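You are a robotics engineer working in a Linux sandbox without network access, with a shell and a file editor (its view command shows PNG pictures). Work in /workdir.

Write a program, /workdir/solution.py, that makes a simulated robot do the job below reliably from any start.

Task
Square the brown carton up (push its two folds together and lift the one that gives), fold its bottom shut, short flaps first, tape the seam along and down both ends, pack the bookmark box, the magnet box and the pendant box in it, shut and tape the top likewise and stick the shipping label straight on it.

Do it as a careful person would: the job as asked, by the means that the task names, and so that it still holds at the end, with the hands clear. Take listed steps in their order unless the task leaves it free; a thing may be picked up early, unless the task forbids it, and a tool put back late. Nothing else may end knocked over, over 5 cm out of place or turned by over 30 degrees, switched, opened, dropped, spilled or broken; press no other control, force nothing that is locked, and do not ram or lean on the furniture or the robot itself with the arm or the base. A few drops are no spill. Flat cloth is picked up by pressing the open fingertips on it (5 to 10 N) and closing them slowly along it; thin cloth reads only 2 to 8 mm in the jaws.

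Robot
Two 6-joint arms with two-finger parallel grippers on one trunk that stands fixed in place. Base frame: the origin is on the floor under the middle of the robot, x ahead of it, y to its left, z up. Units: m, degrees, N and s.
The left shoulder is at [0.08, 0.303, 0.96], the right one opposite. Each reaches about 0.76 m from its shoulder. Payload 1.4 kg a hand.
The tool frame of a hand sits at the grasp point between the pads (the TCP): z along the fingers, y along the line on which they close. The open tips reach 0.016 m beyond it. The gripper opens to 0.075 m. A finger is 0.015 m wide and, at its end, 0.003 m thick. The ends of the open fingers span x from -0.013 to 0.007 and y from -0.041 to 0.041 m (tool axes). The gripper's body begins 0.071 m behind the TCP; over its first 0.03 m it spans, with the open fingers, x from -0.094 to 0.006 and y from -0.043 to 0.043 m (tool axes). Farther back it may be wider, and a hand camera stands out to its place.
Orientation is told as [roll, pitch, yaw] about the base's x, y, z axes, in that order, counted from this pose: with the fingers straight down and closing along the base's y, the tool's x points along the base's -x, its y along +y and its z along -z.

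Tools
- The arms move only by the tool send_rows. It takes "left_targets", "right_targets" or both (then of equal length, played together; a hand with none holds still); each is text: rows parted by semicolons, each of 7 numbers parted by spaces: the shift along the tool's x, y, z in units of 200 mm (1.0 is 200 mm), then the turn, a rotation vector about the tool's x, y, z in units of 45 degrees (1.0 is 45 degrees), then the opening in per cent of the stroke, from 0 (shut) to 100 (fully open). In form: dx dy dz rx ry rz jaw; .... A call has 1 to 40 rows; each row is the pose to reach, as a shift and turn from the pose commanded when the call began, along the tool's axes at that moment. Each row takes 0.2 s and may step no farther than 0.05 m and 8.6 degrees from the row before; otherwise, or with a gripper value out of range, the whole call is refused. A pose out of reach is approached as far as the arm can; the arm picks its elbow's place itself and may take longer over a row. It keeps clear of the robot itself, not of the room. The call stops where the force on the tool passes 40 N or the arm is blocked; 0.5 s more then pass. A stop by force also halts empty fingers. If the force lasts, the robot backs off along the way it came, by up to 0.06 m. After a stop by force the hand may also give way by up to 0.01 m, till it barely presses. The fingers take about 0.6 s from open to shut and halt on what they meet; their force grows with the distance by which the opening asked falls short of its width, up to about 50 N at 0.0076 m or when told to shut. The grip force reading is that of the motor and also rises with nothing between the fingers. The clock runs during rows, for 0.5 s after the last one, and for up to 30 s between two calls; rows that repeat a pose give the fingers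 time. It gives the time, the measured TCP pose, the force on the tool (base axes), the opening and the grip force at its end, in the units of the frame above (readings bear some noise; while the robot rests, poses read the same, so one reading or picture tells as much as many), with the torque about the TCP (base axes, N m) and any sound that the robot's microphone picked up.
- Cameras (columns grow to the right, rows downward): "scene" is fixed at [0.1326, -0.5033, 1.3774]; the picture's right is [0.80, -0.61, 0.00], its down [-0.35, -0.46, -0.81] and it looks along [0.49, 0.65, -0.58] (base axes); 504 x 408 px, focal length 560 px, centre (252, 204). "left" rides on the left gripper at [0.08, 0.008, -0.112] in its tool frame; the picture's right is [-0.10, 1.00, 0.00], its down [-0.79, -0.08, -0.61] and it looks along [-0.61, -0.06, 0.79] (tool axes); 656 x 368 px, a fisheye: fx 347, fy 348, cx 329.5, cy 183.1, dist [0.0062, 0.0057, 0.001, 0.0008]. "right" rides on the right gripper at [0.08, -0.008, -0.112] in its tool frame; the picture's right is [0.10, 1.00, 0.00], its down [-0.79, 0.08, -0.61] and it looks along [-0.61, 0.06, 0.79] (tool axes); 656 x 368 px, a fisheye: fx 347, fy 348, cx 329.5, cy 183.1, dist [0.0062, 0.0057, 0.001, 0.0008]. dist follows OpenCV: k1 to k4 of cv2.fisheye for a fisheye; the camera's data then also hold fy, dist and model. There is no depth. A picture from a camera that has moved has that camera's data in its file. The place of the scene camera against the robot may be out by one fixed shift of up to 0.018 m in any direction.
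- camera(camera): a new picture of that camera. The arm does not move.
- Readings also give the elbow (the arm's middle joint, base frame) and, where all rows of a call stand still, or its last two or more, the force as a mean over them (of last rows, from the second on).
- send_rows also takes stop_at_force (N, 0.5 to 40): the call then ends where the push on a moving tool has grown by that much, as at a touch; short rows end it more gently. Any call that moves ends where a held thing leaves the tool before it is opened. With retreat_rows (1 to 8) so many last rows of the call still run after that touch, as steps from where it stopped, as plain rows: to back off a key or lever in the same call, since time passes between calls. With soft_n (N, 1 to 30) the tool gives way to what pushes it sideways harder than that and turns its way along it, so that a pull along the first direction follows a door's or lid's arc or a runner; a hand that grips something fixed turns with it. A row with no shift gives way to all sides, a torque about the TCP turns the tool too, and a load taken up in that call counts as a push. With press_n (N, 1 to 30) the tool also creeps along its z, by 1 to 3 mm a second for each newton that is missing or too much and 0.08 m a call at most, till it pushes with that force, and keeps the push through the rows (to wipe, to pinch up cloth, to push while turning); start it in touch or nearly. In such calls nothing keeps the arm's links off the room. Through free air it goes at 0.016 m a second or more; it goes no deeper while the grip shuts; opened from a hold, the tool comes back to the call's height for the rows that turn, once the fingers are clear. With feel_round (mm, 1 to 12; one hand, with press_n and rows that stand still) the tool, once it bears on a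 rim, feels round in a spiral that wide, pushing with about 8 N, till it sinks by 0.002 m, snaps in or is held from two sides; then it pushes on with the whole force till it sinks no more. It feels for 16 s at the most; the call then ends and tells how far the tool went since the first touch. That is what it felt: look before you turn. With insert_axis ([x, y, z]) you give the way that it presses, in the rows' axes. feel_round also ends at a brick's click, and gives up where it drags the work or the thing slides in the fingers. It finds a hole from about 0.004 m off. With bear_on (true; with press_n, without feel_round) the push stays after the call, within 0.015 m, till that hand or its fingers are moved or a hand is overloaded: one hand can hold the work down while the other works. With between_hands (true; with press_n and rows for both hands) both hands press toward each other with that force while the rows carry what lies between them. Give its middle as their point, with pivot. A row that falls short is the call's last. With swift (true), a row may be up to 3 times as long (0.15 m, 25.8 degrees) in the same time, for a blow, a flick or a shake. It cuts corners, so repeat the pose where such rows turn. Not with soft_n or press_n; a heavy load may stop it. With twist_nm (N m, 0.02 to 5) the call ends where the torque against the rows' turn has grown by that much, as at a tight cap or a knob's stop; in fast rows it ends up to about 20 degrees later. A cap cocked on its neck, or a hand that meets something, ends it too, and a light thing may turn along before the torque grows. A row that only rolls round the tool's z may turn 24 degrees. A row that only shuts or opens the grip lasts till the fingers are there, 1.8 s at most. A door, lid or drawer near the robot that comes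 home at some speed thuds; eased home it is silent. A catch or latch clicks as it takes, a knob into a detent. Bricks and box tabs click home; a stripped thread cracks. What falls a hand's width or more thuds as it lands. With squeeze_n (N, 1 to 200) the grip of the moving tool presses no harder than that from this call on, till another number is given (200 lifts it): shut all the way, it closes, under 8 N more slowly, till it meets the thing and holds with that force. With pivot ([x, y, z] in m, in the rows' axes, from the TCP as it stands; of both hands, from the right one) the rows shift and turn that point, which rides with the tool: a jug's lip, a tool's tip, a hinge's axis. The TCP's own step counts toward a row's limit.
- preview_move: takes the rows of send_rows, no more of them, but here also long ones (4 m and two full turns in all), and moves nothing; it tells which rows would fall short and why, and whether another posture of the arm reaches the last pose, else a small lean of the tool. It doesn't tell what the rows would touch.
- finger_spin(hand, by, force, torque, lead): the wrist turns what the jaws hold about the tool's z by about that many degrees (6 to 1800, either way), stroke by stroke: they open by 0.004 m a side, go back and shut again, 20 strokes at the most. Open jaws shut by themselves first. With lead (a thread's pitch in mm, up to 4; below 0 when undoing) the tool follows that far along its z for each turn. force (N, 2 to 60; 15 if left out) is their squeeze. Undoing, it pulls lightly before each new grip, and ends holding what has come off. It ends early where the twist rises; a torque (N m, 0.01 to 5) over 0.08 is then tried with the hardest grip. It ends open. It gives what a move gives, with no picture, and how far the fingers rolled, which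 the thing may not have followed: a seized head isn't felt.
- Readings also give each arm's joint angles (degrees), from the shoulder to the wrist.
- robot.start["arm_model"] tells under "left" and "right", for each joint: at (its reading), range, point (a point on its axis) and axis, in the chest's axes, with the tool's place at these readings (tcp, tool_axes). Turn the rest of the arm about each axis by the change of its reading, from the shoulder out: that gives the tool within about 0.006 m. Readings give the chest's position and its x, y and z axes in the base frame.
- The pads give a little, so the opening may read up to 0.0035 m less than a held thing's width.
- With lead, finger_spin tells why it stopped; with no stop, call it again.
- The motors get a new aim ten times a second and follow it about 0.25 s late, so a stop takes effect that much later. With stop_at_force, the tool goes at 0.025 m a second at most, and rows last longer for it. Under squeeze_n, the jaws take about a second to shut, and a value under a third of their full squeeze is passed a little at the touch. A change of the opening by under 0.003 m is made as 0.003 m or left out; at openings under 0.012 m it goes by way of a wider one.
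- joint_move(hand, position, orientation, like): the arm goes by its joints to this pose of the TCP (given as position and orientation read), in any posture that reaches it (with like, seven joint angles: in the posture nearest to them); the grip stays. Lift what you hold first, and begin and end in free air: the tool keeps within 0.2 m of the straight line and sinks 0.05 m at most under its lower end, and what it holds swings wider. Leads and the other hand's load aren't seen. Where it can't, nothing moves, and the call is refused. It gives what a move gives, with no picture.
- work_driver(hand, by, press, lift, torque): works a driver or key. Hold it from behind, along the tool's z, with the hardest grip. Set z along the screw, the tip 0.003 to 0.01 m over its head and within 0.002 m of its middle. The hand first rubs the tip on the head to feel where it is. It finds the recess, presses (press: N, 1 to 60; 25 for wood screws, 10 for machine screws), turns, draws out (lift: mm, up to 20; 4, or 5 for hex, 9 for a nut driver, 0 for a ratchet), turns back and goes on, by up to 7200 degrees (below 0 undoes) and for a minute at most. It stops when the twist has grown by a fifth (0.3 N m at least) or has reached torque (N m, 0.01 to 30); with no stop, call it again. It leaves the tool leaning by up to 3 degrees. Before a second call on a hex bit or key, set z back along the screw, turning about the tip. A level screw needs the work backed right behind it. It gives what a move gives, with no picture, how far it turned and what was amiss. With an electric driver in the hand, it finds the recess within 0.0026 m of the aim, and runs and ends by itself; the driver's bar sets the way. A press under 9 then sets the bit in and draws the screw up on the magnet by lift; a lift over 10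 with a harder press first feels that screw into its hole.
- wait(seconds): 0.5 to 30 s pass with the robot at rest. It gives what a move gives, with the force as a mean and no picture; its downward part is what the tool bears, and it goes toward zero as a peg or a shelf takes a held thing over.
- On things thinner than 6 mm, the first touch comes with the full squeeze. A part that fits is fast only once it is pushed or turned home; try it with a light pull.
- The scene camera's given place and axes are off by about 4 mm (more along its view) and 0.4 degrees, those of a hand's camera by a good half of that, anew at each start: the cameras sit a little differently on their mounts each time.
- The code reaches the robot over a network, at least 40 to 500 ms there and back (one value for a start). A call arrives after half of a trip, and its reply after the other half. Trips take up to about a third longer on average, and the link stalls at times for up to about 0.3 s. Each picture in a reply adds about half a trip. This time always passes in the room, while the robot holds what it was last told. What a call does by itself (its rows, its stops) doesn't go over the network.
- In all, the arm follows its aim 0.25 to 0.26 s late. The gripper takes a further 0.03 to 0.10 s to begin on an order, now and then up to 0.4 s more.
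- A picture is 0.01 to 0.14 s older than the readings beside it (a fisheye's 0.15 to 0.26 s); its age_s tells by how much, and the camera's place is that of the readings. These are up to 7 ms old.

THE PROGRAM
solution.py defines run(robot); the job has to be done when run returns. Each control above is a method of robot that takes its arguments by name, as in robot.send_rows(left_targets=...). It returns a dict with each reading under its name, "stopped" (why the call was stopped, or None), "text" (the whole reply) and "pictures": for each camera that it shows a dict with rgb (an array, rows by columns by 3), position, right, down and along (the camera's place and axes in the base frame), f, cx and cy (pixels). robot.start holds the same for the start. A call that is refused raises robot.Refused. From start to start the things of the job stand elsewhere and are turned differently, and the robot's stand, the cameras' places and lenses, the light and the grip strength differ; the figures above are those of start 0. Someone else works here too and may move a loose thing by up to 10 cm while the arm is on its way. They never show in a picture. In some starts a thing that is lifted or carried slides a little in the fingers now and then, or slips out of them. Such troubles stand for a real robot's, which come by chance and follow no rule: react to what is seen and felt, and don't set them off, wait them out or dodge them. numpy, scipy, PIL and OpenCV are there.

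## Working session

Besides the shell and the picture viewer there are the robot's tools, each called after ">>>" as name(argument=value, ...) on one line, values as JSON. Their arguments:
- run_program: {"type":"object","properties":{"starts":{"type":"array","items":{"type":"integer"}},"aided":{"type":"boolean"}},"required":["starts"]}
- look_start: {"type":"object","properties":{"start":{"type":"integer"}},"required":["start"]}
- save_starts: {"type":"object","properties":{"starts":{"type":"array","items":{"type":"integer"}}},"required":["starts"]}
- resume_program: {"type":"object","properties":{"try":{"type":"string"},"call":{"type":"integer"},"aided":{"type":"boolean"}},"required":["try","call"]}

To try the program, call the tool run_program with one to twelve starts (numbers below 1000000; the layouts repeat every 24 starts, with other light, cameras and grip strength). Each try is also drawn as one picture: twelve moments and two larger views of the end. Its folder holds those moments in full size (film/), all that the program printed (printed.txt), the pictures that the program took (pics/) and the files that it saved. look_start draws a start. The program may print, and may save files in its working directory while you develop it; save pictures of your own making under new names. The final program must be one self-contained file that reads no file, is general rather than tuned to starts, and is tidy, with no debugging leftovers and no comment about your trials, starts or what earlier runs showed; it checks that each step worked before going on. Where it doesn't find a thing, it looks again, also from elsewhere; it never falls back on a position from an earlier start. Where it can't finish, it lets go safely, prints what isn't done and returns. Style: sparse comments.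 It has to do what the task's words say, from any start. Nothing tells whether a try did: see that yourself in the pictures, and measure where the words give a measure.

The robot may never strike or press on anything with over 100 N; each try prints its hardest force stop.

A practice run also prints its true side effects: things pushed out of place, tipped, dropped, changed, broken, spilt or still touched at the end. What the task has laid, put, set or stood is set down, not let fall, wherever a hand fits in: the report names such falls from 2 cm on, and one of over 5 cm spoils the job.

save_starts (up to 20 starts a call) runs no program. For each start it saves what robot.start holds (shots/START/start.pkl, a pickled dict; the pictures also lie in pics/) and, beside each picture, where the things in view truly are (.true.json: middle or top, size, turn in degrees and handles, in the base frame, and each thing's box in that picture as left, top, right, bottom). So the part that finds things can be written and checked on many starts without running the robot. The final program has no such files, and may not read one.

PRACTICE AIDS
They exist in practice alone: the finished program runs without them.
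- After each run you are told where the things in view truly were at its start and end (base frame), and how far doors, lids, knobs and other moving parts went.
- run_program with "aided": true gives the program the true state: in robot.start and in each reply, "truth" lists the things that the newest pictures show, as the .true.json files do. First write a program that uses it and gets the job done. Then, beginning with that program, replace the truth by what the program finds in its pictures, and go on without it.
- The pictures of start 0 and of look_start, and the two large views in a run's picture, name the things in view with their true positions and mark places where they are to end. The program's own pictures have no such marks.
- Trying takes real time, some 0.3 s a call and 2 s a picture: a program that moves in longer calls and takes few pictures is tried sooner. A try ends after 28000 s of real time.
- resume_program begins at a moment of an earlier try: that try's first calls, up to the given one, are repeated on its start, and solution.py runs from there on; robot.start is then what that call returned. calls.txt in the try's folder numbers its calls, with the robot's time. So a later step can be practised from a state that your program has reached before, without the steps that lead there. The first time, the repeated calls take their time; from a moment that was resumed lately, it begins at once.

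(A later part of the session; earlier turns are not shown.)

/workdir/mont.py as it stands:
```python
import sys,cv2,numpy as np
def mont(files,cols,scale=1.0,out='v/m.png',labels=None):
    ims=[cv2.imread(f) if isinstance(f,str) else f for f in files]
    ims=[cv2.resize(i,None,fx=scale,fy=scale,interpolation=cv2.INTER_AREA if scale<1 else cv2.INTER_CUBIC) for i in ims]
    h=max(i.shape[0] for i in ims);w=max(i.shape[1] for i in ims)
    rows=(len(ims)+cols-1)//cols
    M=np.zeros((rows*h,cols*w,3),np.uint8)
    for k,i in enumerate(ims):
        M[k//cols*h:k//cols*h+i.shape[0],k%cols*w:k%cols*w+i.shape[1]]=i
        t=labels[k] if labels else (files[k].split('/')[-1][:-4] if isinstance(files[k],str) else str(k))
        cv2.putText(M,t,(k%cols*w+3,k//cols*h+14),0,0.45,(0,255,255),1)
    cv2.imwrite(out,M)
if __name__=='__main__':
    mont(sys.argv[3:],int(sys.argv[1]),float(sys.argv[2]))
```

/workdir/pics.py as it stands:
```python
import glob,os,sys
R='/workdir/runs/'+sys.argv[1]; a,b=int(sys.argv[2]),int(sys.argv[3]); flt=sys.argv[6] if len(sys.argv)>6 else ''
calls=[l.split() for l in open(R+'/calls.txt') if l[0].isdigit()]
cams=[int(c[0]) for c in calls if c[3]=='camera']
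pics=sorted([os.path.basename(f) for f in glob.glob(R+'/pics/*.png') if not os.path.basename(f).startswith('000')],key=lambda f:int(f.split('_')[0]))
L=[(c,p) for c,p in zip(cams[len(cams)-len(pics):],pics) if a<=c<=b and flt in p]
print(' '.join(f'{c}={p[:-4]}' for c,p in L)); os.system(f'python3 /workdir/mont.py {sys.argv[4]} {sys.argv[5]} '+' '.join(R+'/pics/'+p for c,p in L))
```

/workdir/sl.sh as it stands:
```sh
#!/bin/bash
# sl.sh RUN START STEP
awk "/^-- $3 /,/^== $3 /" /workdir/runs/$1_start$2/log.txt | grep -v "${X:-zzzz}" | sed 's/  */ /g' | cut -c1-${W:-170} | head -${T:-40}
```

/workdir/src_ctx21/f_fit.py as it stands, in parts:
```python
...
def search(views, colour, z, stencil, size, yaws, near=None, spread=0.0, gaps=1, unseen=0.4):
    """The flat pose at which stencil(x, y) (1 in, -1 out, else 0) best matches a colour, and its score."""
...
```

```bash
cd /workdir && python3 pics.py 115_start1150 212 262 3 1.0 && W=200 T=14 ./sl.sh 115 1150 2 | tail -14; W=200 T=8 ./sl.sh 115 1102 2 | tail -6;  W=200 T=8 ./sl.sh 115 1018 2 | tail -6
```

```text
215=245_right 218=248_left 221=251_left 224=254_right 228=259_scene 230=261_scene 233=264_left 236=267_right 246=278_left 249=281_right 253=285_scene 255=287_scene 258=290_left 261=293_right
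-- 2 squaring the carton up 10:21:56
 felt {'right': (np.float64(-0.0013814912207616992), np.float64(-0.003799999999999997)), 'left': (np.float64(-0.010637621987060308), np.float64(-0.014599999999999995))}
[#170 320s] (2, 0) | l p=[ 0.465 -0.171 0.746] e=[-1. -1. 3.] F=[ 2.1 -0.4 4.3] o=0.0 | r p=[ 0.329 -0.536 0.763] e=[-2. 0. -2.] F=[ 0.3 -2. -0.6] o=0.0
 lW=2
[#172 322s] (2, 7) | l p=[ 0.464 -0.178 0.748] e=[ 7. 12. -7.] F=[-0.2 7.2 0.2] o=0.0 | r p=[ 0.328 -0.527 0.763] e=[ -2. -15. -6.] F=[-1.9 -4.9 0.7] o=0.0
 lW=2
[#174 324s] (8, np.float64(8.0)) | l p=[ 0.465 -0.177 0.748] e=[ 9. 15. -9.] F=[3.1 6. 2. ] o=0.0 | r p=[ 0.328 -0.526 0.779] e=[ -2. -19. -7.] F=[-1.9 -7. -1.1] o=0.0
 lW=2
[#176 326s] (8, np.float64(12.5)) | l p=[ 0.464 -0.179 0.748] e=[ 14. 25. -16.] F=[4.1 8. 0.1] o=0.0 | r p=[ 0.326 -0.523 0.78 ] e=[ -4. -31. -10.] F=[-3.1 -9.9 -1. ] o=0.0
 lW=5
[#178 329s] (8, np.float64(17.0)) | l p=[ 0.464 -0.181 0.749] e=[ 20. 35. -23.] F=[ 0.8 17.7 0.4] o=0.0 | r p=[ 0.325 -0.52 0.781] e=[ -5. -43. -15.] F=[ -4.8 -11.9 -0.2] o=0.0
 lW=9
[#180 331s] (8, np.float64(21.5)) | l p=[ 0.464 -0.183 0.75 ] e=[ 27. 42. -32.] F=[10.2 12.9 1.4] o=0.0 | r p=[ 0.324 -0.518 0.78 ] e=[ -5. -55. -22.] F=[ -7. -15.4 1.4] o=0.0
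 lW=8
[#195 379s] (2, 0) | l p=[ 0.462 -0.135 0.749] e=[-1. -1. 2.] F=[-1.8 2. 1.8] o=0.0 | r p=[ 0.351 -0.509 0.763] e=[-1. -1. -6.] F=[ 0.2 -2.7 -1.6] o=0.0
 lW=2
[#197 381s] (2, 7) | l p=[ 0.462 -0.141 0.753] e=[ 6. 12. -6.] F=[2.7 4.1 2.9] o=0.0 | r p=[ 0.349 -0.501 0.766] e=[ -2. -17. -8.] F=[-1.5 -5.8 0.2] o=0.0
 lW=2
[#199 384s] (8, np.float64(8.0)) | l p=[ 0.462 -0.141 0.753] e=[ 7. 15. -8.] F=[-0.9 8.3 0.7] o=0.0 | r p=[ 0.35 -0.5 0.782] e=[ -0. -20. -8.] F=[-0.8 -7.3 -0.9] o=0.0
 lW=2
[#128 233s] (2, 0) | l p=[0.477 0.032 0.755] e=[-2. -1. 2.] F=[-3.3 3.4 7.4] o=0.0 | r p=[ 0.548 -0.352 0.759] e=[-1. -1. -2.] F=[ 3.4 -0.8 -1.7] o=0.0
 lW=2
[#130 236s] (2, 7) | l p=[0.481 0.027 0.758] e=[-5. 14. -9.] F=[-2.8 5.8 2. ] o=0.0 | r p=[ 0.546 -0.346 0.759] e=[ 8. -17. -5.] F=[ 2.8 -4.8 -1.1] o=0.0
 lW=2
[#132 238s] (8, np.float64(8.0)) | l p=[0.481 0.026 0.758] e=[ -6. 17. -11.] F=[-1.3 6.5 2.7] o=0.0 | r p=[ 0.546 -0.345 0.774] e=[ 10. -20. -6.] F=[-0.1 -6.6 -0.2] o=0.0
 lW=2
```

View /workdir/v/m.png

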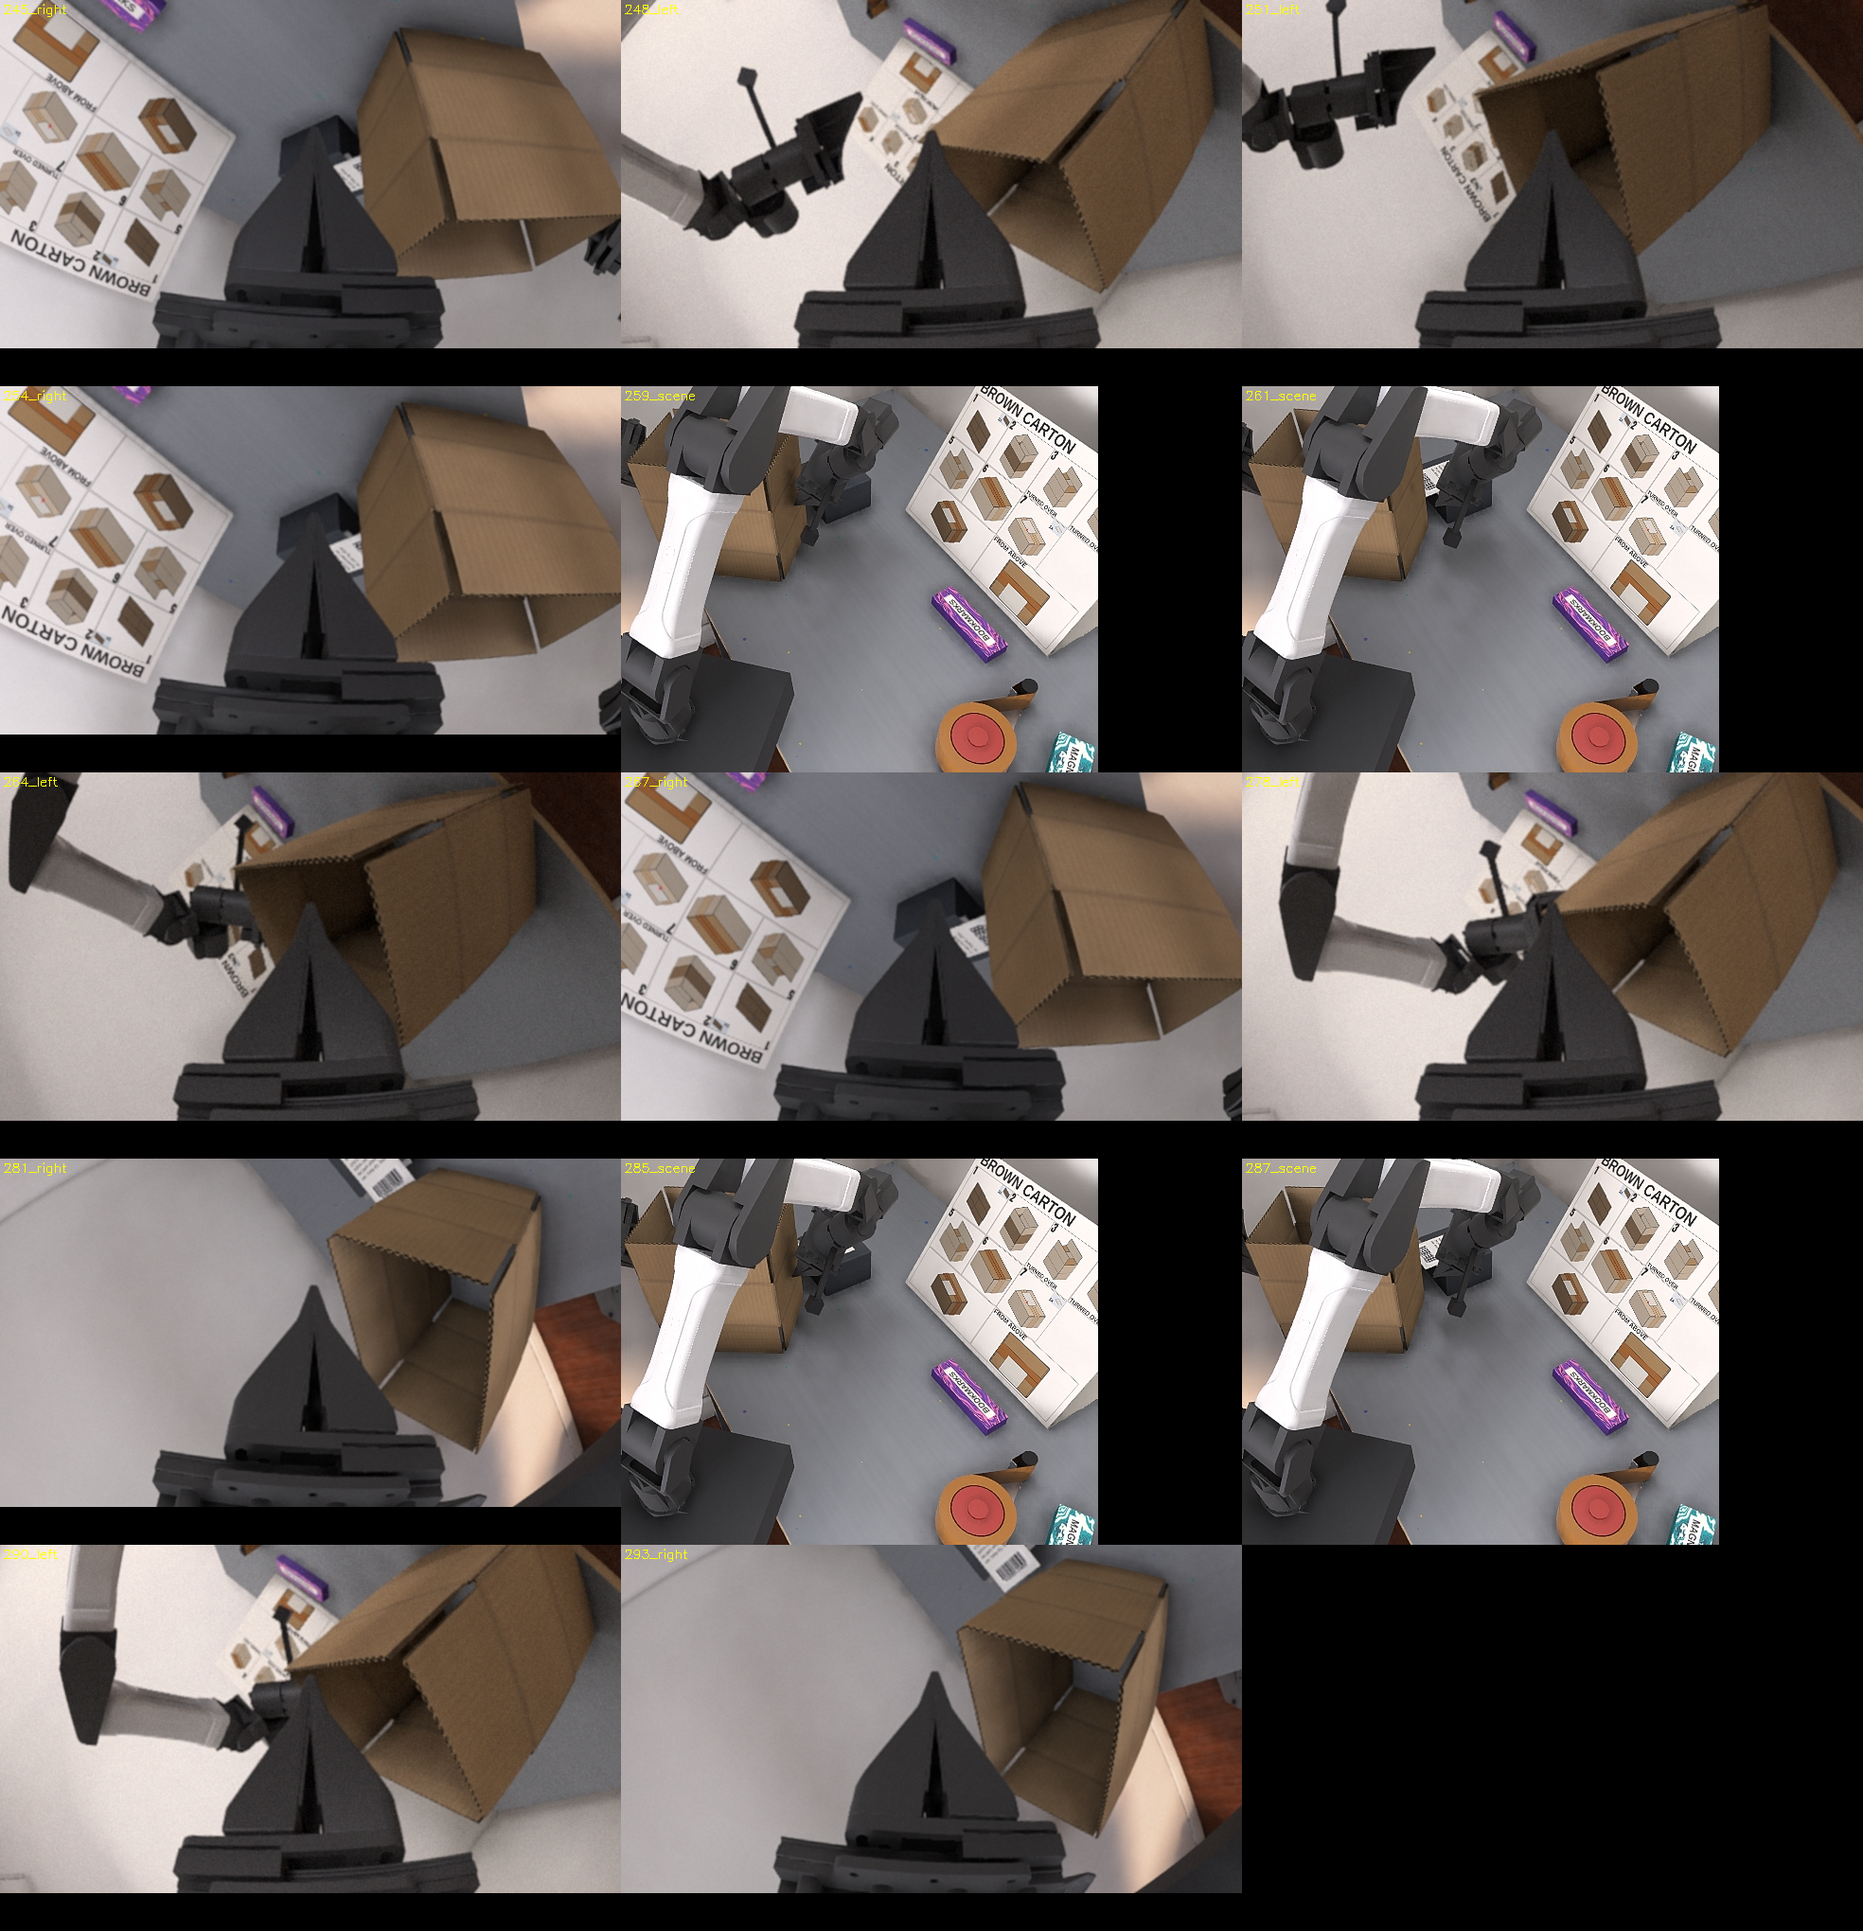

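```bash
cd /workdir && for s in 1150 1102 1126 1018 1019 1020 1021 1022; do echo == $s; awk '/^-- 2/{f=1} /^-- 4/{f=0} f' runs/115_start$s/log.txt | grep -o "^-- 3.*\|lW=[0-9]*" | tail -22 | head -22 | tr '\n' ' '; echo; done; grep -n "TRUE\|true-in-frame" dev.py | head; awk '/^-- 2/{f=1} /^-- 3/{f=0} f' runs/115_start1150/log.txt | tail -12 | cut -c1-200
```

```text
== 1150
lW=84 lW=83 lW=83 lW=82 lW=82 lW=86 lW=86 lW=79 lW=79 lW=83 lW=83 lW=81 lW=81 lW=85 lW=85 lW=76 lW=76 lW=82 lW=82 lW=78 lW=78 lW=78 
== 1102
lW=2 lW=2 lW=2 lW=2 lW=8 lW=8 lW=9 lW=35 lW=86 lW=84 lW=85 lW=92 -- 3 standing it bottom up 10:24:44 lW=80 lW=79 lW=79 lW=92 lW=92 lW=92 
== 1126
lW=8 lW=20 lW=3 lW=3 lW=3 lW=10 lW=10 lW=10 lW=10 lW=10 lW=32 lW=80 lW=75 lW=78 lW=93 -- 3 standing it bottom up 10:27:55 lW=81 lW=80 lW=80 lW=91 lW=91 lW=91 
== 1018
lW=2 lW=2 lW=2 lW=2 lW=2 lW=8 lW=8 lW=34 lW=86 lW=84 lW=86 lW=93 -- 3 standing it bottom up 10:22:10 lW=90 lW=90 lW=90 lW=90 
== 1019
lW=2 lW=2 lW=2 lW=3 lW=8 lW=7 lW=8 lW=34 lW=87 lW=85 lW=86 lW=93 -- 3 standing it bottom up 10:22:43 lW=90 lW=90 lW=90 lW=90 
== 1020
lW=2 lW=2 lW=2 lW=2 lW=8 lW=8 lW=9 lW=33 lW=84 lW=84 lW=86 lW=93 -- 3 standing it bottom up 10:21:23 lW=89 lW=89 lW=89 lW=89 
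== 1021
lW=2 lW=2 lW=2 lW=2 lW=8 lW=8 lW=8 lW=34 lW=86 lW=84 lW=86 lW=92 -- 3 standing it bottom up 10:21:42 lW=90 lW=90 lW=89 lW=89 
== 1022
lW=2 lW=2 lW=2 lW=2 lW=2 lW=8 lW=8 lW=34 lW=86 lW=86 lW=86 lW=93 -- 3 standing it bottom up 10:22:19 lW=90 lW=90 lW=89 lW=89 
84:            s+='carton true-in-frame %s yaw %.1f z-axis %s'%(d.round(0),wrap(heading(T[:3,0])-heading(job.carton[:3,0]),180),T[:3,2].round(2))
[#186 340s] (86, 3) | l p=[ 0.467 -0.175  0.747] e=[ 4.  3. -0.] F=[2.1 0.  1.4] o=0.0 | r p=[ 0.377 -0.403  0.909] e=[-0. -4.  0.] F=[ 1.  -2.2  1.8] o=0.0
       lW=84
[#188 342s] (86, 1.5) | l p=[ 0.467 -0.167  0.748] e=[ 2.  6. -8.] F=[ 3.7 -2.1 -1.7] o=0.0 | r p=[ 0.377 -0.405  0.91 ] e=[-1. -3.  1.] F=[-2.1 -0.8 -0.6] o=0.0
       lW=81
[#190 344s] (86, 2.5) | l p=[ 0.453 -0.193  0.752] e=[ 0.  8. -7.] F=[-0.3  3.9 -1.7] o=0.0 | r p=[ 0.387 -0.437  0.909] e=[-0. -4.  0.] F=[-1.8 -0.2  0.4] o=0.0
       lW=83
      fit right [ 3.9 12.  -2.1 -2.  -4.3] 0.84
  travel off left None [0.006 0.645] [ 0.004  0.    -0.004]
      fit left [ 5.4  2.4  0.  -2.7 -6.5] 0.91
   carton true-in-frame [-13.   6.  79.] yaw 1.2 z-axis [0. 0. 1.] lW=92 | b -26 -8 -1.0 | m -26 -2 -2.0 | p -28 1 -1.0 | gun -24 1 -1.5
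   cpu 2
== 2 done at call 203, 387 s
```

```bash
cd /workdir && sed -n 1,68p src/i_poses.py
```

```text
# ---------------------------------------------------------------- hand poses
# A carton frame lies on the table; its x runs along the seam to the robot's right, its y away from the robot.

TIP = vec(-0.003, 0, 0.016)
FOLD_TILT = {"left": 30, "right": 24}
FOLD_CORNER = {"left": 0.0028, "right": 0.0023}
FLOOR = 0.011


def up(T, height):
    return shifted(T, EZ * height)


def tip_at(point, R, spot=TIP):
    return pose(point - R @ spot, R)


def inward(C, hand):
    return -MIRROR[hand] * C[:3, 0]


def end_axes(C, hand, tilt, pitch, skew=0.0):
    """Shut fingers at the hand's end of the carton, tilted away from it and pitched toward the robot."""
    upright = aim(inward(C, hand) * sin(tilt) - EZ * cos(tilt), -C[:3, 1])
    return rot(EZ, -MIRROR[hand] * skew) @ rot(C[:3, 0], pitch) @ upright


def at_fold(C, hand, along, height, extra_tilt=0.0):
    R = end_axes(C, hand, FOLD_TILT[hand] + extra_tilt, 20, 12)
    corner = (0.007, 0.003 * np.sign(R[:, 1] @ inward(C, hand)), 0.016)
    return tip_at(apply(C, (along, 0, height + FOLD_CORNER[hand])), R, corner)


def fold_at(angle):
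    """Where the right fold stands, along and over the flat carton, with the end walls at this angle."""
    return 0.11 + 0.15 * cos(angle), 0.15 * (sin(angle) - sin(2))


def before_fold(C, hand, height, angle=2):
    along, raised = (FOLD_A - 0.011, 0) if hand == "left" else vec(0.016, 0) + fold_at(angle)
    return at_fold(C, hand, along, raised + height)


def on_flat(hand, along, across, pitch):
    """The shut fingers on top of the flat carton, in its frame."""
    return tip_at((along, across, np.interp(along, (FOLD_A, 0.04), (0.0068, 0.0122)) + 0.002), end_axes(np.eye(4), hand, 35, pitch))


def leaving_fold(C):
    return [at_fold(C, "left", along, height, 5) for along, height in ((-0.135, 0.04), (-0.17, 0.1), (-0.26, 0.16))]


def on_ridge(C, angle, force):
    """The right fingers on the raised fold while the end walls stand at this angle."""
    point = apply(C, (0.1145 + 0.15 * cos(angle), 0, 0.007 + 0.15 * sin(angle)))
    slant = max(0, 115 - angle)
    push = -(EZ * cos(slant) + C[:3, 0] * sin(slant)) * force
    return pushing("right", tip_at(point, end_axes(C, "right", -40, 28), (-0.003, 0, 0.003)), (push, point))


def on_end(C, hand, across, height, pitch, force=0.0, off=0.0, weight=0.0):
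    """A corner of the fingertips on an end wall; two of them make a hinge. The flaps are too slippery for that."""
    R, n = end_axes(C, hand, 40, pitch, 8), inward(C, hand)
    point = apply(C, (0, across, height)) - n * (HALF_L + off)
    T = tip_at(point, R, (0.007, 0.003 * np.sign(R[:, 1] @ n), 0.016))
    return pushing(hand, T, (n * force + EZ * weight / 2, point))
```

```bash
cd /workdir && for d in runs/11[0-5]_start*; do echo -n "$d "; grep -h "felt" $d/log.txt 2>/dev/null | head -3 | python3 -c "
import sys,re,numpy as np
for l in sys.stdin:
    d=eval(l.strip()[5:]); print({k[0]:round(v[0]*1000,1) for k,v in sorted(d.items())},end=' ')
print()" | sed 's/np.float64//g'; done; cat src/h_calib.py | sed -n 1,97p
```

```text
runs/110_start22 
runs/111_start1030 {'l': (-6.7), 'r': (-0.1)} 
runs/111_start1041 {'l': (-8.3), 'r': (0.3)} 
runs/111_start1049 {'l': (-1.2), 'r': (-2.3)} 
runs/111_start1054 {'l': (-9.1), 'r': (0.7)} 
runs/112_start1030 {'l': (-8.2), 'r': (0.1)} 
runs/112_start1050 {'l': (-2.5), 'r': (-4.8)} 
runs/112_start1054 {'l': (-8.3), 'r': (-1.4)} 
runs/112_start1078 {'l': (-7.4), 'r': (-0.2)} 
runs/113_start1030 
runs/114_start1050 
runs/115_start1018 {'l': (-2.4), 'r': (-5.6)} 
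runs/115_start1019 {'l': (-0.5), 'r': (-2.9)} 
runs/115_start1020 {'l': (-1.5), 'r': (-2.3)} 
runs/115_start1021 {'l': (-4.5), 'r': (-0.8)} 
runs/115_start1022 {'l': (-3.6), 'r': (-1.3)} 
runs/115_start1102 {'l': (-7.9), 'r': (0.2)} 
runs/115_start1126 {'l': (-8.8), 'r': (0.0)} {'l': (-9.3), 'r': (0.3)} {'l': (-8.8), 'r': (-0.3)} 
runs/115_start1150 {'l': (-10.6), 'r': (-1.4)} 
# ---------------------------------------------------------------- calibration on the flat carton

CAMERA = vec(0.08, 0, -0.112)


def looking(eye, target, down, aside=0.0):
    """The tool pose whose camera stands at eye and shows the target at the fingertips, or that far aside."""
    R = aim(np.subtract(target, eye), -np.asarray(down, float)) @ rot(EX, aside) @ rot(EY, 29)
    return pose(eye - R @ CAMERA, R)


def in_sight(T, points):
    """The share of the points that the camera of a hand at T sees past its shut fingers."""
    x, y, z = ((apply(inv(T), points) - CAMERA) @ rot(EY, -37.7)).T
    aside, rise = np.abs(np.degrees(np.arctan2(y, z))), np.degrees(np.arctan2(x, np.hypot(y, z)))
    return ((aside < 48) & (rise < 26) & (rise > -13) & (aside > 0.75 * (14 - rise))).mean()


def viewpoints(hand, target, distances, elevations, count, aside=0.0):
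    dice = np.random.default_rng(1)
    for _ in range(count):
        up, round_, roll = dice.uniform(*elevations), dice.uniform(0, 360), dice.uniform(0, 360)
        ray = vec(cos(up) * cos(round_), cos(up) * sin(round_), sin(up))
        down = rot(ray, roll) @ np.cross(ray, EX + EY * 0.1)
        T = looking(target + ray * dice.uniform(*distances), target, down, dice.uniform(-aside, aside))
        if room(hand, T) > 10:
            yield T


def varied(hand, poses, count, start):
    """Poses that differ most in their joint angles, in a handy order."""
    Q = np.array([solve_arm(hand, T)[0] for T in poses])
    spread = Q / vec(12, 25, 25, 30, 25, 45)
    picks = [int(np.linalg.norm(spread - spread.mean(0), axis=1).argmin())]
    while len(picks) < min(count, len(poses)):
        picks.append(int(np.linalg.norm(spread[:, None] - spread[picks], axis=-1).min(1).argmax()))
    order, q = [], solve_arm(hand, start)[0]
    while picks:
        picks.sort(key=lambda i: -np.abs(Q[i] - q).max())
        order.append(picks.pop())
        q = Q[order[-1]]
    return [poses[i] for i in order]


def nudge(x):
    return pose(x[:3] * 0.001, expm(np.radians(x[3:])))


def flat_marks(view, flat, reach, eye=None):
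    field = view.field("warm")
    found = [trace(view, field, edges, flat, reach, eye, edges is FLAT_SLOTS) for edges in (FLAT_RIMS, FLAT_SLOTS)]
    return [np.vstack([f[i] for f in found]) for i in range(3)]


def match_flat(view, flat, first, reaches):
    """The carton's edges in a picture whose camera is not quite at the pose first."""
    x = np.zeros(6)
    for reach in reaches:
        marks = flat_marks(view, flat, reach, first @ nudge(x))
        fit = least_squares(lambda x: np.r_[misfit(view, marks, flat, first @ nudge(x)), x[:3] / 30, x[3:] / 10],
                            x, loss="cauchy", f_scale=max(0.7, reach / 6), max_nfev=25)
        x = fit.x
    good = np.abs(fit.fun[:-6]) < 1.2
    return [m[good] for m in marks] if good.sum() >= 60 else None


def adjust(rig, views, flat):
    """Fit the joints' offsets and sag, the cameras' seats and the carton's pose to all pictures."""
    seat = vec(2, 2, 2, 0.25, 0.25, 0.25)
    prior = np.r_[[1, 2, 2, 3, 3, 3, 0, 2, 2, 10, 10, 10] * 2, seat, seat, seat * (6, 6, 6, 2, 2, 2), 50, 50, 10]

    def adopt(x, views):
        x = x * prior
        rig.offset.update(left=x[:12].reshape(2, 6), right=x[12:24].reshape(2, 6))
        rig.mount.update(left=nudge(x[24:30]), right=nudge(x[30:36]), scene=nudge(x[36:42]))
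        for view in views:
            rig.repose(view)
        return slid(flat, x[42:])

    def errors(x):
        T = adopt(x, [view for view, _ in pairs])
        return [misfit(view, marks, T) for view, marks in pairs]

    x, T = np.zeros(len(prior)), flat
    for first in (True, False, False):
        pairs = []
        for view in views:
            rough = spot_flat([view], T, 0.07) if first else T
            marks = None if rough is None else match_flat(view, T, T @ inv(rough) @ view.T, (20, 12, 6, 3)[2 - 2 * first:])
            pairs += [] if marks is None else [(view, marks)]
        for loss, scale in (("soft_l1", 1.5), ("cauchy", 0.5))[1 - first:]:
            x = least_squares(lambda x: np.r_[np.concatenate([[]] + errors(x)) * 0.2, x], x, loss=loss, f_scale=scale, max_nfev=12).x
        fitting = [view.name for (view, _), e in zip(pairs, errors(x)) if np.sqrt(np.mean(e ** 2)) < 2.5]
        print("  calib", [round(float(np.sqrt(np.mean(e ** 2))), 1) for e in errors(x)])  # DEBUG
        T = adopt(x, views)
    rig.recount()
    return T, min(fitting.count(h) for h in HANDS) >= 5
```

```bash
cd /workdir && sed -n 1,150p src/d_rig.py; sed -n 60,80p src/b_arm.py
```

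```text
# ---------------------------------------------------------------- motion

SHORT_ROW = re.compile(r"(left|right) hand out of reach.*?row (\d+).*?short by ([\d.]+) m and ([\d.]+) deg")


class Rig:
    """Both arms, moved by absolute poses."""

    def __init__(self, robot):
        self.robot = robot
        self.cmd, self.asked, self.at, self.read, self.cast = {}, {}, {}, {}, {}
        self.offset = {h: np.zeros((2, 6)) for h in HANDS}
        self.mount = {c: np.eye(4) for c in HANDS + ("scene",)}
        self.held, self.gentle, self.heard = dict.fromkeys(HANDS, 0.0), set(), ""
        self.take(robot.start)
        self.resync(*HANDS)
        self.jaw = {h: self.opening(h) for h in HANDS}

    def resync(self, *hands):
        for h in hands:
            self.cmd[h], self.asked[h] = self.at[h].copy(), self.read[h].copy()

    def corrected(self, hand, T, sign=1.0):
        """The true pose for a read one, or (sign -1) the pose to ask for."""
        q = solve_arm(hand, T)[0]
        fixed, sag = self.offset[hand]
        return arm_frames(hand, q + sign * (fixed + sag * levers(hand, q)))[-1] @ inv(arm_frames(hand, q)[-1]) @ T

    def recount(self):
        self.cmd = {h: self.corrected(h, self.asked[h]) for h in HANDS}
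        self.take(self.last)

    def take(self, reply):
        if "left_position" in reply:
            self.last = reply
            self.heard += str(reply.get("heard") or "")
            for h in HANDS:
                self.read[h] = pose(reply[h + "_position"], from_rpy(reply[h + "_orientation"]))
                self.at[h] = self.corrected(h, self.read[h])
        return reply

    def opening(self, hand):
        return float(self.last[hand + "_opening"])

    def check_grips(self):
        for h, width in self.held.items():
            if self.jaw[h] == 0 and self.opening(h) < max(width - 0.005, width / 3):
                self.held[h] = 0.0
                self.resync(*HANDS)
                raise Slipped(f"the {h} hand has lost its load")

    def force(self, hand):
        return np.array(self.last[hand + "_force"], float)

    def look(self, camera, data=None):
        if data is None:
            data = self.robot.camera(camera=camera)["pictures"][camera]
        view = View(data, self.cast.get(camera))
        self.cast.setdefault(camera, view.cast)
        view.name, view.given, view.read = camera, view.T.copy(), self.read.get(camera)
        if camera in HANDS:
            for part in hand_hulls(self.opening(camera)):
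                view.hide_hull(apply(view.read, part))
        self.repose(view)
        for h in HANDS:
            if h != camera:
                view.hide_balls(arm_balls(h, self.at[h], self.opening(h)))
                view.hide_hull(apply(self.at[h], np.vstack(hand_hulls(self.opening(h)))))
        return view

    def repose(self, view):
        view.T = view.given @ self.mount[view.name]
        if view.name in HANDS:
            view.T = self.corrected(view.name, view.read) @ inv(view.read) @ view.T

    def wait(self, seconds):
        self.take(self.robot.wait(seconds=seconds))

    def play(self, tracks, **options):
        """Send per-hand lists of (pose, opening), one entry a row."""
        emptied = {h for h in self.gentle & set(tracks) if not self.held[h]}
        if emptied:
            options, self.gentle = {"squeeze_n": 200, **options}, self.gentle - emptied
        n = max(len(t) for t in tracks.values())
        tracks = {h: list(t) + [t[-1]] * (n - len(t)) for h, t in tracks.items()}
        size = math.ceil(n / math.ceil(n / 40))
        for first in range(0, n, size):
            args, sent = {}, {}
            for h, track in tracks.items():
                rows, ask, back = [], self.asked[h], inv(self.asked[h])
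                sent[h] = [(self.cmd[h], ask, self.jaw[h])]
                for T, jaw in track[first:first + size]:
                    if room(h, self.corrected(h, T, -1)) < 0: print("OUT OF REACH", h, solve_arm(h, T)[0].round())  # DEBUG
                    goal = within_reach(h, self.corrected(h, T, -1))
                    ask = blend(ask, goal, 1 / max(1.0, *np.divide(gap(ask, goal), (0.049, 8.5))))
                    D = back @ ask
                    row = [*D[:3, 3] / 0.2, *np.degrees(logm(D[:3, :3])) / 45, np.clip(jaw / STROKE * 100, 0, 100)]
                    rows.append(" ".join(f"{v:.5f}" for v in row))
                    sent[h].append((T, ask, jaw))
                args[h + "_targets"] = "; ".join(rows)
            reply = self.take(self.robot.send_rows(**args, **options))
            short = [(h, int(row), float(far), float(turn)) for h, row, far, turn in SHORT_ROW.findall(reply["text"]) if h in tracks]
            for h in tracks:
                self.cmd[h], self.asked[h], self.jaw[h] = sent[h][short[0][1] if short else -1]
            self.check_grips()
            if reply["stopped"]:
                self.wait(0.5)
                self.resync(*HANDS)
                return reply["stopped"]
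            # A row that falls short ends the call for both hands.
            for h, row, *missing in short:
                before = sent[h][row - 1][1]
                share = np.dot(missing, (1, 0.002)) / (np.dot(gap(before, self.asked[h]), (1, 0.002)) + 1e-6)
                self.asked[h] = blend(self.asked[h], before, min(share, 1.0))
                self.cmd[h] = self.corrected(h, self.asked[h])
            if short:
                return "out of reach"
        return None

    def move(self, speed=0.12, turn=35.0, hold=0, jaw=None, options=None, **paths):
        """Lead hands through lists of poses; lists of equal length are kept in step."""
        paths = {h: [self.cmd[h]] + (p if isinstance(p, list) else [p]) for h, p in paths.items()}
        legs = max(len(p) for p in paths.values())
        paths = {h: p + [p[-1]] * (legs - len(p)) for h, p in paths.items()}
        cost = [0.0]
        for i in range(1, legs):
            gaps = np.array([gap(p[i - 1], p[i]) for p in paths.values()])
            cost.append(cost[-1] + max(1e-6, (gaps / (min(speed * 0.2, 0.045), min(turn * 0.2, 8.0))).max()))
        n = max(1, math.ceil(cost[-1]))
        marks = np.interp(np.arange(1, n + 1) * cost[-1] / n, cost, np.arange(legs))
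        tracks = {}
        for h, p in paths.items():
            want = jaw.get(h, self.jaw[h]) if isinstance(jaw, dict) else self.jaw[h] if jaw is None else jaw
            tracks[h] = []
            for m in marks:
                i = min(int(m), legs - 2)
                tracks[h].append((blend(p[i], p[i + 1], m - i), want))
            tracks[h] += [tracks[h][-1]] * hold
        return self.play(tracks, **(options or {}))

    def grip(self, hand, squeeze):
        """Shut the jaws with this force; returns their opening."""
        self.play({hand: [(self.cmd[hand], 0.0)] * 7}, squeeze_n=squeeze)
        self.held[hand] = self.opening(hand)
        self.gentle.add(hand)
        return self.held[hand]

    def release(self, hand, width):
        self.play({hand: [(self.cmd[hand], width)] * 3})
        self.held[hand] = 0.0


def jacobian(hand, q):
    """Columns: TCP shift (m) and turn (rad) for one radian of each joint."""
    T = arm_frames(hand, q)[-1]
    J = np.zeros((6, 6))
    for i in range(6):
        U = arm_frames(hand, q + 0.01 * np.eye(6)[i])[-1]
        J[:, i] = np.r_[U[:3, 3] - T[:3, 3], logm(U[:3, :3] @ T[:3, :3].T)] / math.radians(0.01)
    return J


def levers(hand, q):
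    """The lever (m) of the hand's weight about each joint, counted from a middle posture."""
    upper, fore, wrist, T = arm_frames(hand, q)
    knuckle = apply(wrist, (0, 0, -WRIST))
    axes = vec(EZ, upper[:3, 1], fore[:3, 1], wrist[:3, 1], -MIRROR[hand] * wrist[:3, 0], MIRROR[hand] * T[:3, 2])
    arms = apply(T, (-0.035, 0, -0.11)) - vec(knuckle, upper[:3, 3], fore[:3, 3], wrist[:3, 3], knuckle, knuckle)
    return axes[:, 1] * arms[:, 0] - axes[:, 0] * arms[:, 1] - (0, 0.35, 0.25, 0.05, 0, 0)
```

```bash
cd /workdir && cat > su2.py <<'E'
import glob,re,numpy as np
for f in sorted(glob.glob('runs/*_start*/log.txt')):
    if int(f[5:8])<90: continue
    t=open(f).read()
    m=re.findall(r'felt (\{.*\})',t)
    if not m or '-- 3' not in t: continue
    d=eval(m[-1])
    if len(d)<2: d=eval(m[0])
    a,b=t.split('-- 3',1)
    b=b.split('-- 4')[0]
    sq=re.search(r'squeezed \| l p=\[(.*?)\].*r p=\[(.*?)\]',b)
    print(f[5:-8], 'diff %.1f'%((d['right'][0]-d['left'][0])*1000), re.findall(r'lW=(\d+)',a)[-1:], re.findall(r'lW=(\d+)',b)[:4], sq and sq.groups())
E
python3 su2.py | tail -60
```

```text
094_start54 diff -0.1 ['93'] ['90', '88', '88'] ('0.414 0.015 0.827', ' 0.464 -0.221  0.83 ')
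094_start57 diff 8.5 ['92'] ['87', '67', '83', '83'] (' 0.485 -0.091  0.826', ' 0.461 -0.334  0.829')
094_start62 diff 2.7 ['92'] ['92', '92', '92'] (' 0.361 -0.047  0.826', ' 0.333 -0.289  0.832')
094_start63 diff 0.8 ['92'] ['90', '91', '91'] (' 0.354 -0.033  0.826', ' 0.404 -0.271  0.831')
094_start64 diff 2.5 ['92'] ['90', '91', '91'] (' 0.445 -0.002  0.825', ' 0.415 -0.244  0.833')
094_start65 diff -2.3 ['93'] ['91', '91', '91'] (' 0.403 -0.045  0.827', ' 0.404 -0.291  0.83 ')
094_start66 diff -4.6 ['93'] ['92', '92', '92', '92'] (' 0.375 -0.036  0.829', ' 0.443 -0.266  0.833')
094_start71 diff -1.1 ['93'] ['91', '92', '92'] (' 0.411 -0.058  0.827', ' 0.426 -0.301  0.832')
095_start54 diff 0.7 ['93'] ['91', '94', '94'] ('0.411 0.018 0.826', ' 0.466 -0.218  0.83 ')
095_start55 diff -6.1 ['93'] ['92', '94', '94'] (' 0.401 -0.02   0.826', ' 0.493 -0.247  0.83 ')
095_start58 diff -2.4 ['92'] ['92', '92', '92', '92'] (' 0.448 -0.024  0.828', ' 0.484 -0.264  0.831')
095_start71 diff -0.8 ['93'] ['91', '92', '84'] (' 0.411 -0.063  0.828', ' 0.427 -0.305  0.832')
104_start74 diff 2.1 ['93'] ['90', '90', '90'] (' 0.347 -0.029  0.834', ' 0.337 -0.273  0.834')
104_start75 diff 4.1 ['92'] ['89', '88', '88'] (' 0.356 -0.002  0.832', ' 0.367 -0.248  0.835')
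104_start76 diff 3.1 ['92'] ['90', '90', '90'] (' 0.465 -0.043  0.832', ' 0.388 -0.275  0.834')
104_start77 diff 5.3 ['92'] ['91', '91', '91'] (' 0.447 -0.006  0.832', ' 0.393 -0.245  0.835')
104_start80 diff -3.4 ['93'] ['89', '89', '89'] (' 0.355 -0.033  0.835', ' 0.419 -0.267  0.833')
104_start91 diff -0.7 ['93'] ['90', '90', '90'] ('0.417 0.029 0.833', ' 0.416 -0.217  0.834')
104_start92 diff 1.6 ['93'] ['88', '88', '88'] ('0.448 0.007 0.834', ' 0.435 -0.236  0.833')
104_start93 diff 1.1 ['93'] ['88', '87', '87'] (' 0.423 -0.021  0.834', ' 0.409 -0.265  0.834')
107_start1008 diff -1.6 ['93'] ['90', '90', '90'] ('0.433 0.049 0.832', ' 0.448 -0.196  0.834')
107_start1009 diff 2.5 ['92'] ['90', '90', '90'] (' 0.356 -0.008  0.832', ' 0.371 -0.257  0.833')
107_start1013 diff 3.6 ['92'] ['90', '90', '90'] (' 0.449 -0.009  0.831', ' 0.397 -0.248  0.835')
107_start1017 diff 2.4 ['92'] ['88', '88', '88'] (' 0.492 -0.095  0.832', ' 0.463 -0.338  0.833')
107_start102 diff 1.0 ['93'] ['87', '87', '87'] ('0.426 0.019 0.833', ' 0.481 -0.219  0.832')
107_start1024 diff -1.8 ['93'] ['90', '90', '90'] (' 0.454 -0.005  0.833', ' 0.422 -0.249  0.835')
107_start1025 diff 6.0 ['92'] ['81', '80', '80'] (' 0.411 -0.046  0.833', ' 0.423 -0.291  0.833')
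107_start1026 diff -3.2 ['93'] ['89', '89', '89'] (' 0.387 -0.025  0.834', ' 0.457 -0.258  0.835')
107_start1029 diff -1.1 ['93'] ['89', '89', '89'] (' 0.424 -0.02   0.833', ' 0.416 -0.264  0.834')
107_start1031 diff 0.6 ['93'] ['90', '89', '89'] (' 0.419 -0.057  0.835', ' 0.435 -0.299  0.834')
109_start1010 diff 2.3 ['92'] ['90', '90', '90'] (' 0.349 -0.03   0.833', ' 0.347 -0.276  0.834')
109_start1011 diff 1.4 ['93'] ['90', '90', '90'] ('0.341 0.031 0.832', ' 0.364 -0.215  0.835')
109_start1012 diff 2.4 ['92'] ['91', '90', '90'] (' 0.467 -0.043  0.831', ' 0.398 -0.278  0.835')
109_start1016 diff -0.6 ['93'] ['86', '86', '86'] (' 0.358 -0.037  0.835', ' 0.422 -0.273  0.831')
109_start1017 diff 2.3 ['93'] ['83', '83', '83'] (' 0.488 -0.095  0.835', ' 0.464 -0.339  0.833')
109_start1023 diff 0.1 ['93'] ['89', '88', '88'] (' 0.35  -0.084  0.834', ' 0.411 -0.318  0.835')
109_start1024 diff -2.0 ['93'] ['90', '90', '90'] (' 0.457 -0.006  0.832', ' 0.421 -0.249  0.836')
109_start1027 diff -0.7 ['93'] ['89', '87', '87'] ('0.418 0.022 0.833', ' 0.417 -0.222  0.834')
109_start1028 diff 1.0 ['93'] ['90', '86', '86'] ('0.452 0.009 0.834', ' 0.443 -0.236  0.835')
109_start1031 diff 1.7 ['93'] ['88', '86', '86'] (' 0.423 -0.058  0.835', ' 0.436 -0.3    0.834')
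111_start1030 diff 6.6 ['92'] ['83', '82', '82'] (' 0.433 -0.194  0.834', ' 0.361 -0.426  0.835')
111_start1041 diff 8.5 ['92'] ['82', '79', '79'] (' 0.494 -0.091  0.834', ' 0.467 -0.332  0.836')
111_start1049 diff -1.1 ['93'] ['89', '89', '89'] (' 0.412 -0.038  0.834', ' 0.42  -0.283  0.833')
111_start1054 diff 9.7 ['92'] ['82', '77', '65', '68'] (' 0.429 -0.174  0.835', ' 0.368 -0.406  0.835')
112_start1030 diff 8.3 ['92'] ['82', '81', '81', '81'] (' 0.433 -0.172  0.833', ' 0.364 -0.406  0.833')
112_start1050 diff -2.3 ['93'] ['89', '89', '89', '89'] (' 0.387 -0.029  0.834', ' 0.457 -0.261  0.834')
112_start1054 diff 7.0 ['93'] ['82', '82', '81', '81'] (' 0.429 -0.173  0.835', ' 0.36  -0.402  0.835')
112_start1078 diff 7.2 ['92'] ['80', '80', '79', '85'] (' 0.435 -0.181  0.835', ' 0.359 -0.409  0.835')
115_start1018 diff -3.2 ['93'] ['90', '90', '90', '90'] (' 0.459 -0.022  0.833', ' 0.495 -0.263  0.834')
115_start1019 diff -2.4 ['93'] ['90', '90', '90', '90'] ('0.394 0.007 0.832', ' 0.388 -0.238  0.834')
115_start1020 diff -0.8 ['93'] ['89', '89', '89', '89'] ('0.401 0.01  0.832', ' 0.39  -0.234  0.834')
115_start1021 diff 3.7 ['92'] ['90', '90', '89', '89'] (' 0.388 -0.083  0.833', ' 0.351 -0.322  0.835')
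115_start1022 diff 2.3 ['93'] ['90', '90', '89', '89'] (' 0.372 -0.044  0.833', ' 0.344 -0.287  0.834')
115_start1102 diff 8.2 ['92'] ['80', '79', '79', '92'] (' 0.421 -0.199  0.833', ' 0.348 -0.429  0.832')
115_start1126 diff 8.5 ['93'] ['81', '80', '80', '91'] (' 0.43  -0.174  0.834', ' 0.352 -0.402  0.833')
115_start1150 diff 9.3 ['92'] ['80', '80', '79', '84'] (' 0.437 -0.198  0.836', ' 0.363 -0.426  0.835')
```

```bash
cd /workdir && grep -n "def find_carton" -A 26 src/g_things.py; grep -n "class Form" -A 30 src/g_things.py; grep -n "^TUBE\|^TALL\|^AJAR\|^GAPING\|^OPEN\|^SHUT\|^UPTURNED\|^LYING" src/*.py
```

```text
268:def find_carton(view, form, near, yaws=(0,)):
269-    """The opened carton's pose, its shear in degrees and the share of its outline that fits."""
270-    field = view.field("brown", 5)
271-    cover = coverage(view, field, 4)
272-    moves = np.vstack([np.diag([8, 8, 3, 3, 0])[:4], (-4, 0, 0, 3, 0)])
273-
274-    def overlap(x):
275-        return cover(apply(form.placed(near, x), form.hull)) - 0.5 * abs(x[3]) if -15 <= x[3] <= 88 else -1e9
276-
277-    def settle_on_edges(first):
278-        x = first
279-        for reach in (14, 8, 4, 3):
280-            marks, scale = trace(view, field, form.edges, form.placed(near, x), reach), max(1.0, reach / 4)
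281-            x = least_squares(lambda x: np.r_[scale * np.arctan(misfit(view, marks, form.placed(near, x)) / scale),
282-                                              (x - first) / (10, 10, 4, 3, 1.2)], x, max_nfev=25).x
283-        return (np.abs(misfit(view, marks, form.placed(near, x))) < 2.5).sum() / max(marks[3], 50), x
284-
285-    starts = [vec(0, 0, yaw, 0, 0) for yaw in yaws] + [vec(a, 0, 0, shear, 0) for a in (-80, 0) for shear in (35, 70) if form is TUBE]
286-    share, x = settle_on_edges(highest(climb(overlap, x, moves) for x in starts)[1])
287-    print(f"      fit {view.name} {x.round(1)} {share:.2f}")  # DEBUG
288-    return slid(near, (x[0], x[1], x[2] - x[3] / 2 * (form is TALL))), x[3], share
289-
290-
291-def outline_cover(views, form, near):
292-    """How much of the brown in all these pictures one pose of the form explains."""
293-    covers = [coverage(view, view.field("brown", 5), 4) for view in views]
294-    return max(1, climb(lambda x: sum(cover(apply(slid(near, x), form.hull)) for cover in covers), np.zeros(3), np.diag([8, 8, 3]))[0])
229:class Form:
230-    """A state of the opened carton: its outline, its tube's axis and where its walls lie on that."""
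231-
232-    def __init__(self, half_width, height, axis, walls, gable=0.0, gape=0.016, limp=False):
233-        self.height, self.across, self.limp = height, 3 - axis, limp
234-        self.half = vec(HALF_L, half_width, (height + gable) / 2)
235-        edges = cuboid((-HALF_L, -half_width, 0), (HALF_L, half_width, height))
236-        on_walls = (edges[:, axis] > walls[0]) & (edges[:, axis] < walls[1])
237-        self.edges = edges[(edges[:, 3 + axis] == 0) & (edges[:, 2] < height - gable + 0.001) | on_walls]
238-        ridges = [(x, y, height + gable) for x in (-0.11, 0, 0.11) for y in (-gape, gape)]
239-        self.hull = np.vstack([edges[::4, :3], ridges])
240-
241-    def placed(self, T, x):
242-        """The frame after a shift (mm), a turn and a shear (degrees), and a lift (mm)."""
243-        shear = np.eye(4)
244-        shear[0, self.across], shear[self.across, self.across] = sin(x[3] * self.limp), cos(x[3] * self.limp)
245-        return slid(T, x[[0, 1, 2, 4]]) @ shear
246-
247-
248-TUBE = Form(FLAP_END, 2 * HALF_W, 1, (-0.05, 0.05), limp=True)
249-TALL = Form(HALF_W, 2 * FLAP_END, 2, (0.076, 0.177), limp=True)
250-UPTURNED, LYING = Form(HALF_W, 0.179, 2, (0.076, 0.177)), Form(0.0895, 2 * HALF_W, 1, (-0.013, 0.09))
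251-OPEN, SHUT = Form(HALF_W, 0.179, 2, (0, 0.103)), Form(HALF_W, 0.106, 2, (0, 0.106))
252-AJAR, GAPING = ({UPTURNED: Form(HALF_W, 0.179, 2, (0.076, 0.17), *roof), SHUT: Form(HALF_W, 0.106, 2, (0, 0.097), *roof)}
253-                for roof in ((0.046, 0.016), (0.067, 0.044)))
254-TAILS = {UPTURNED: ((0, 0.169), (0, 0.141), EY), LYING: ((0.08, HALF_W), (0.052, HALF_W), EZ),
255-         OPEN: ((0, 0.01), (0, 0.038), EY), SHUT: ((0, 0.096), (0, 0.068), EY)}
256-
257-
258-def tail_line(form, hand):
259-    """Where the tape's tail lies on the hand's end wall: its two ends and the way across it."""
src/g_things.py:248:TUBE = Form(FLAP_END, 2 * HALF_W, 1, (-0.05, 0.05), limp=True)
src/g_things.py:249:TALL = Form(HALF_W, 2 * FLAP_END, 2, (0.076, 0.177), limp=True)
src/g_things.py:250:UPTURNED, LYING = Form(HALF_W, 0.179, 2, (0.076, 0.177)), Form(0.0895, 2 * HALF_W, 1, (-0.013, 0.09))
src/g_things.py:251:OPEN, SHUT = Form(HALF_W, 0.179, 2, (0, 0.103)), Form(HALF_W, 0.106, 2, (0, 0.106))
src/g_things.py:252:AJAR, GAPING = ({UPTURNED: Form(HALF_W, 0.179, 2, (0.076, 0.17), *roof), SHUT: Form(HALF_W, 0.106, 2, (0, 0.097), *roof)}
```

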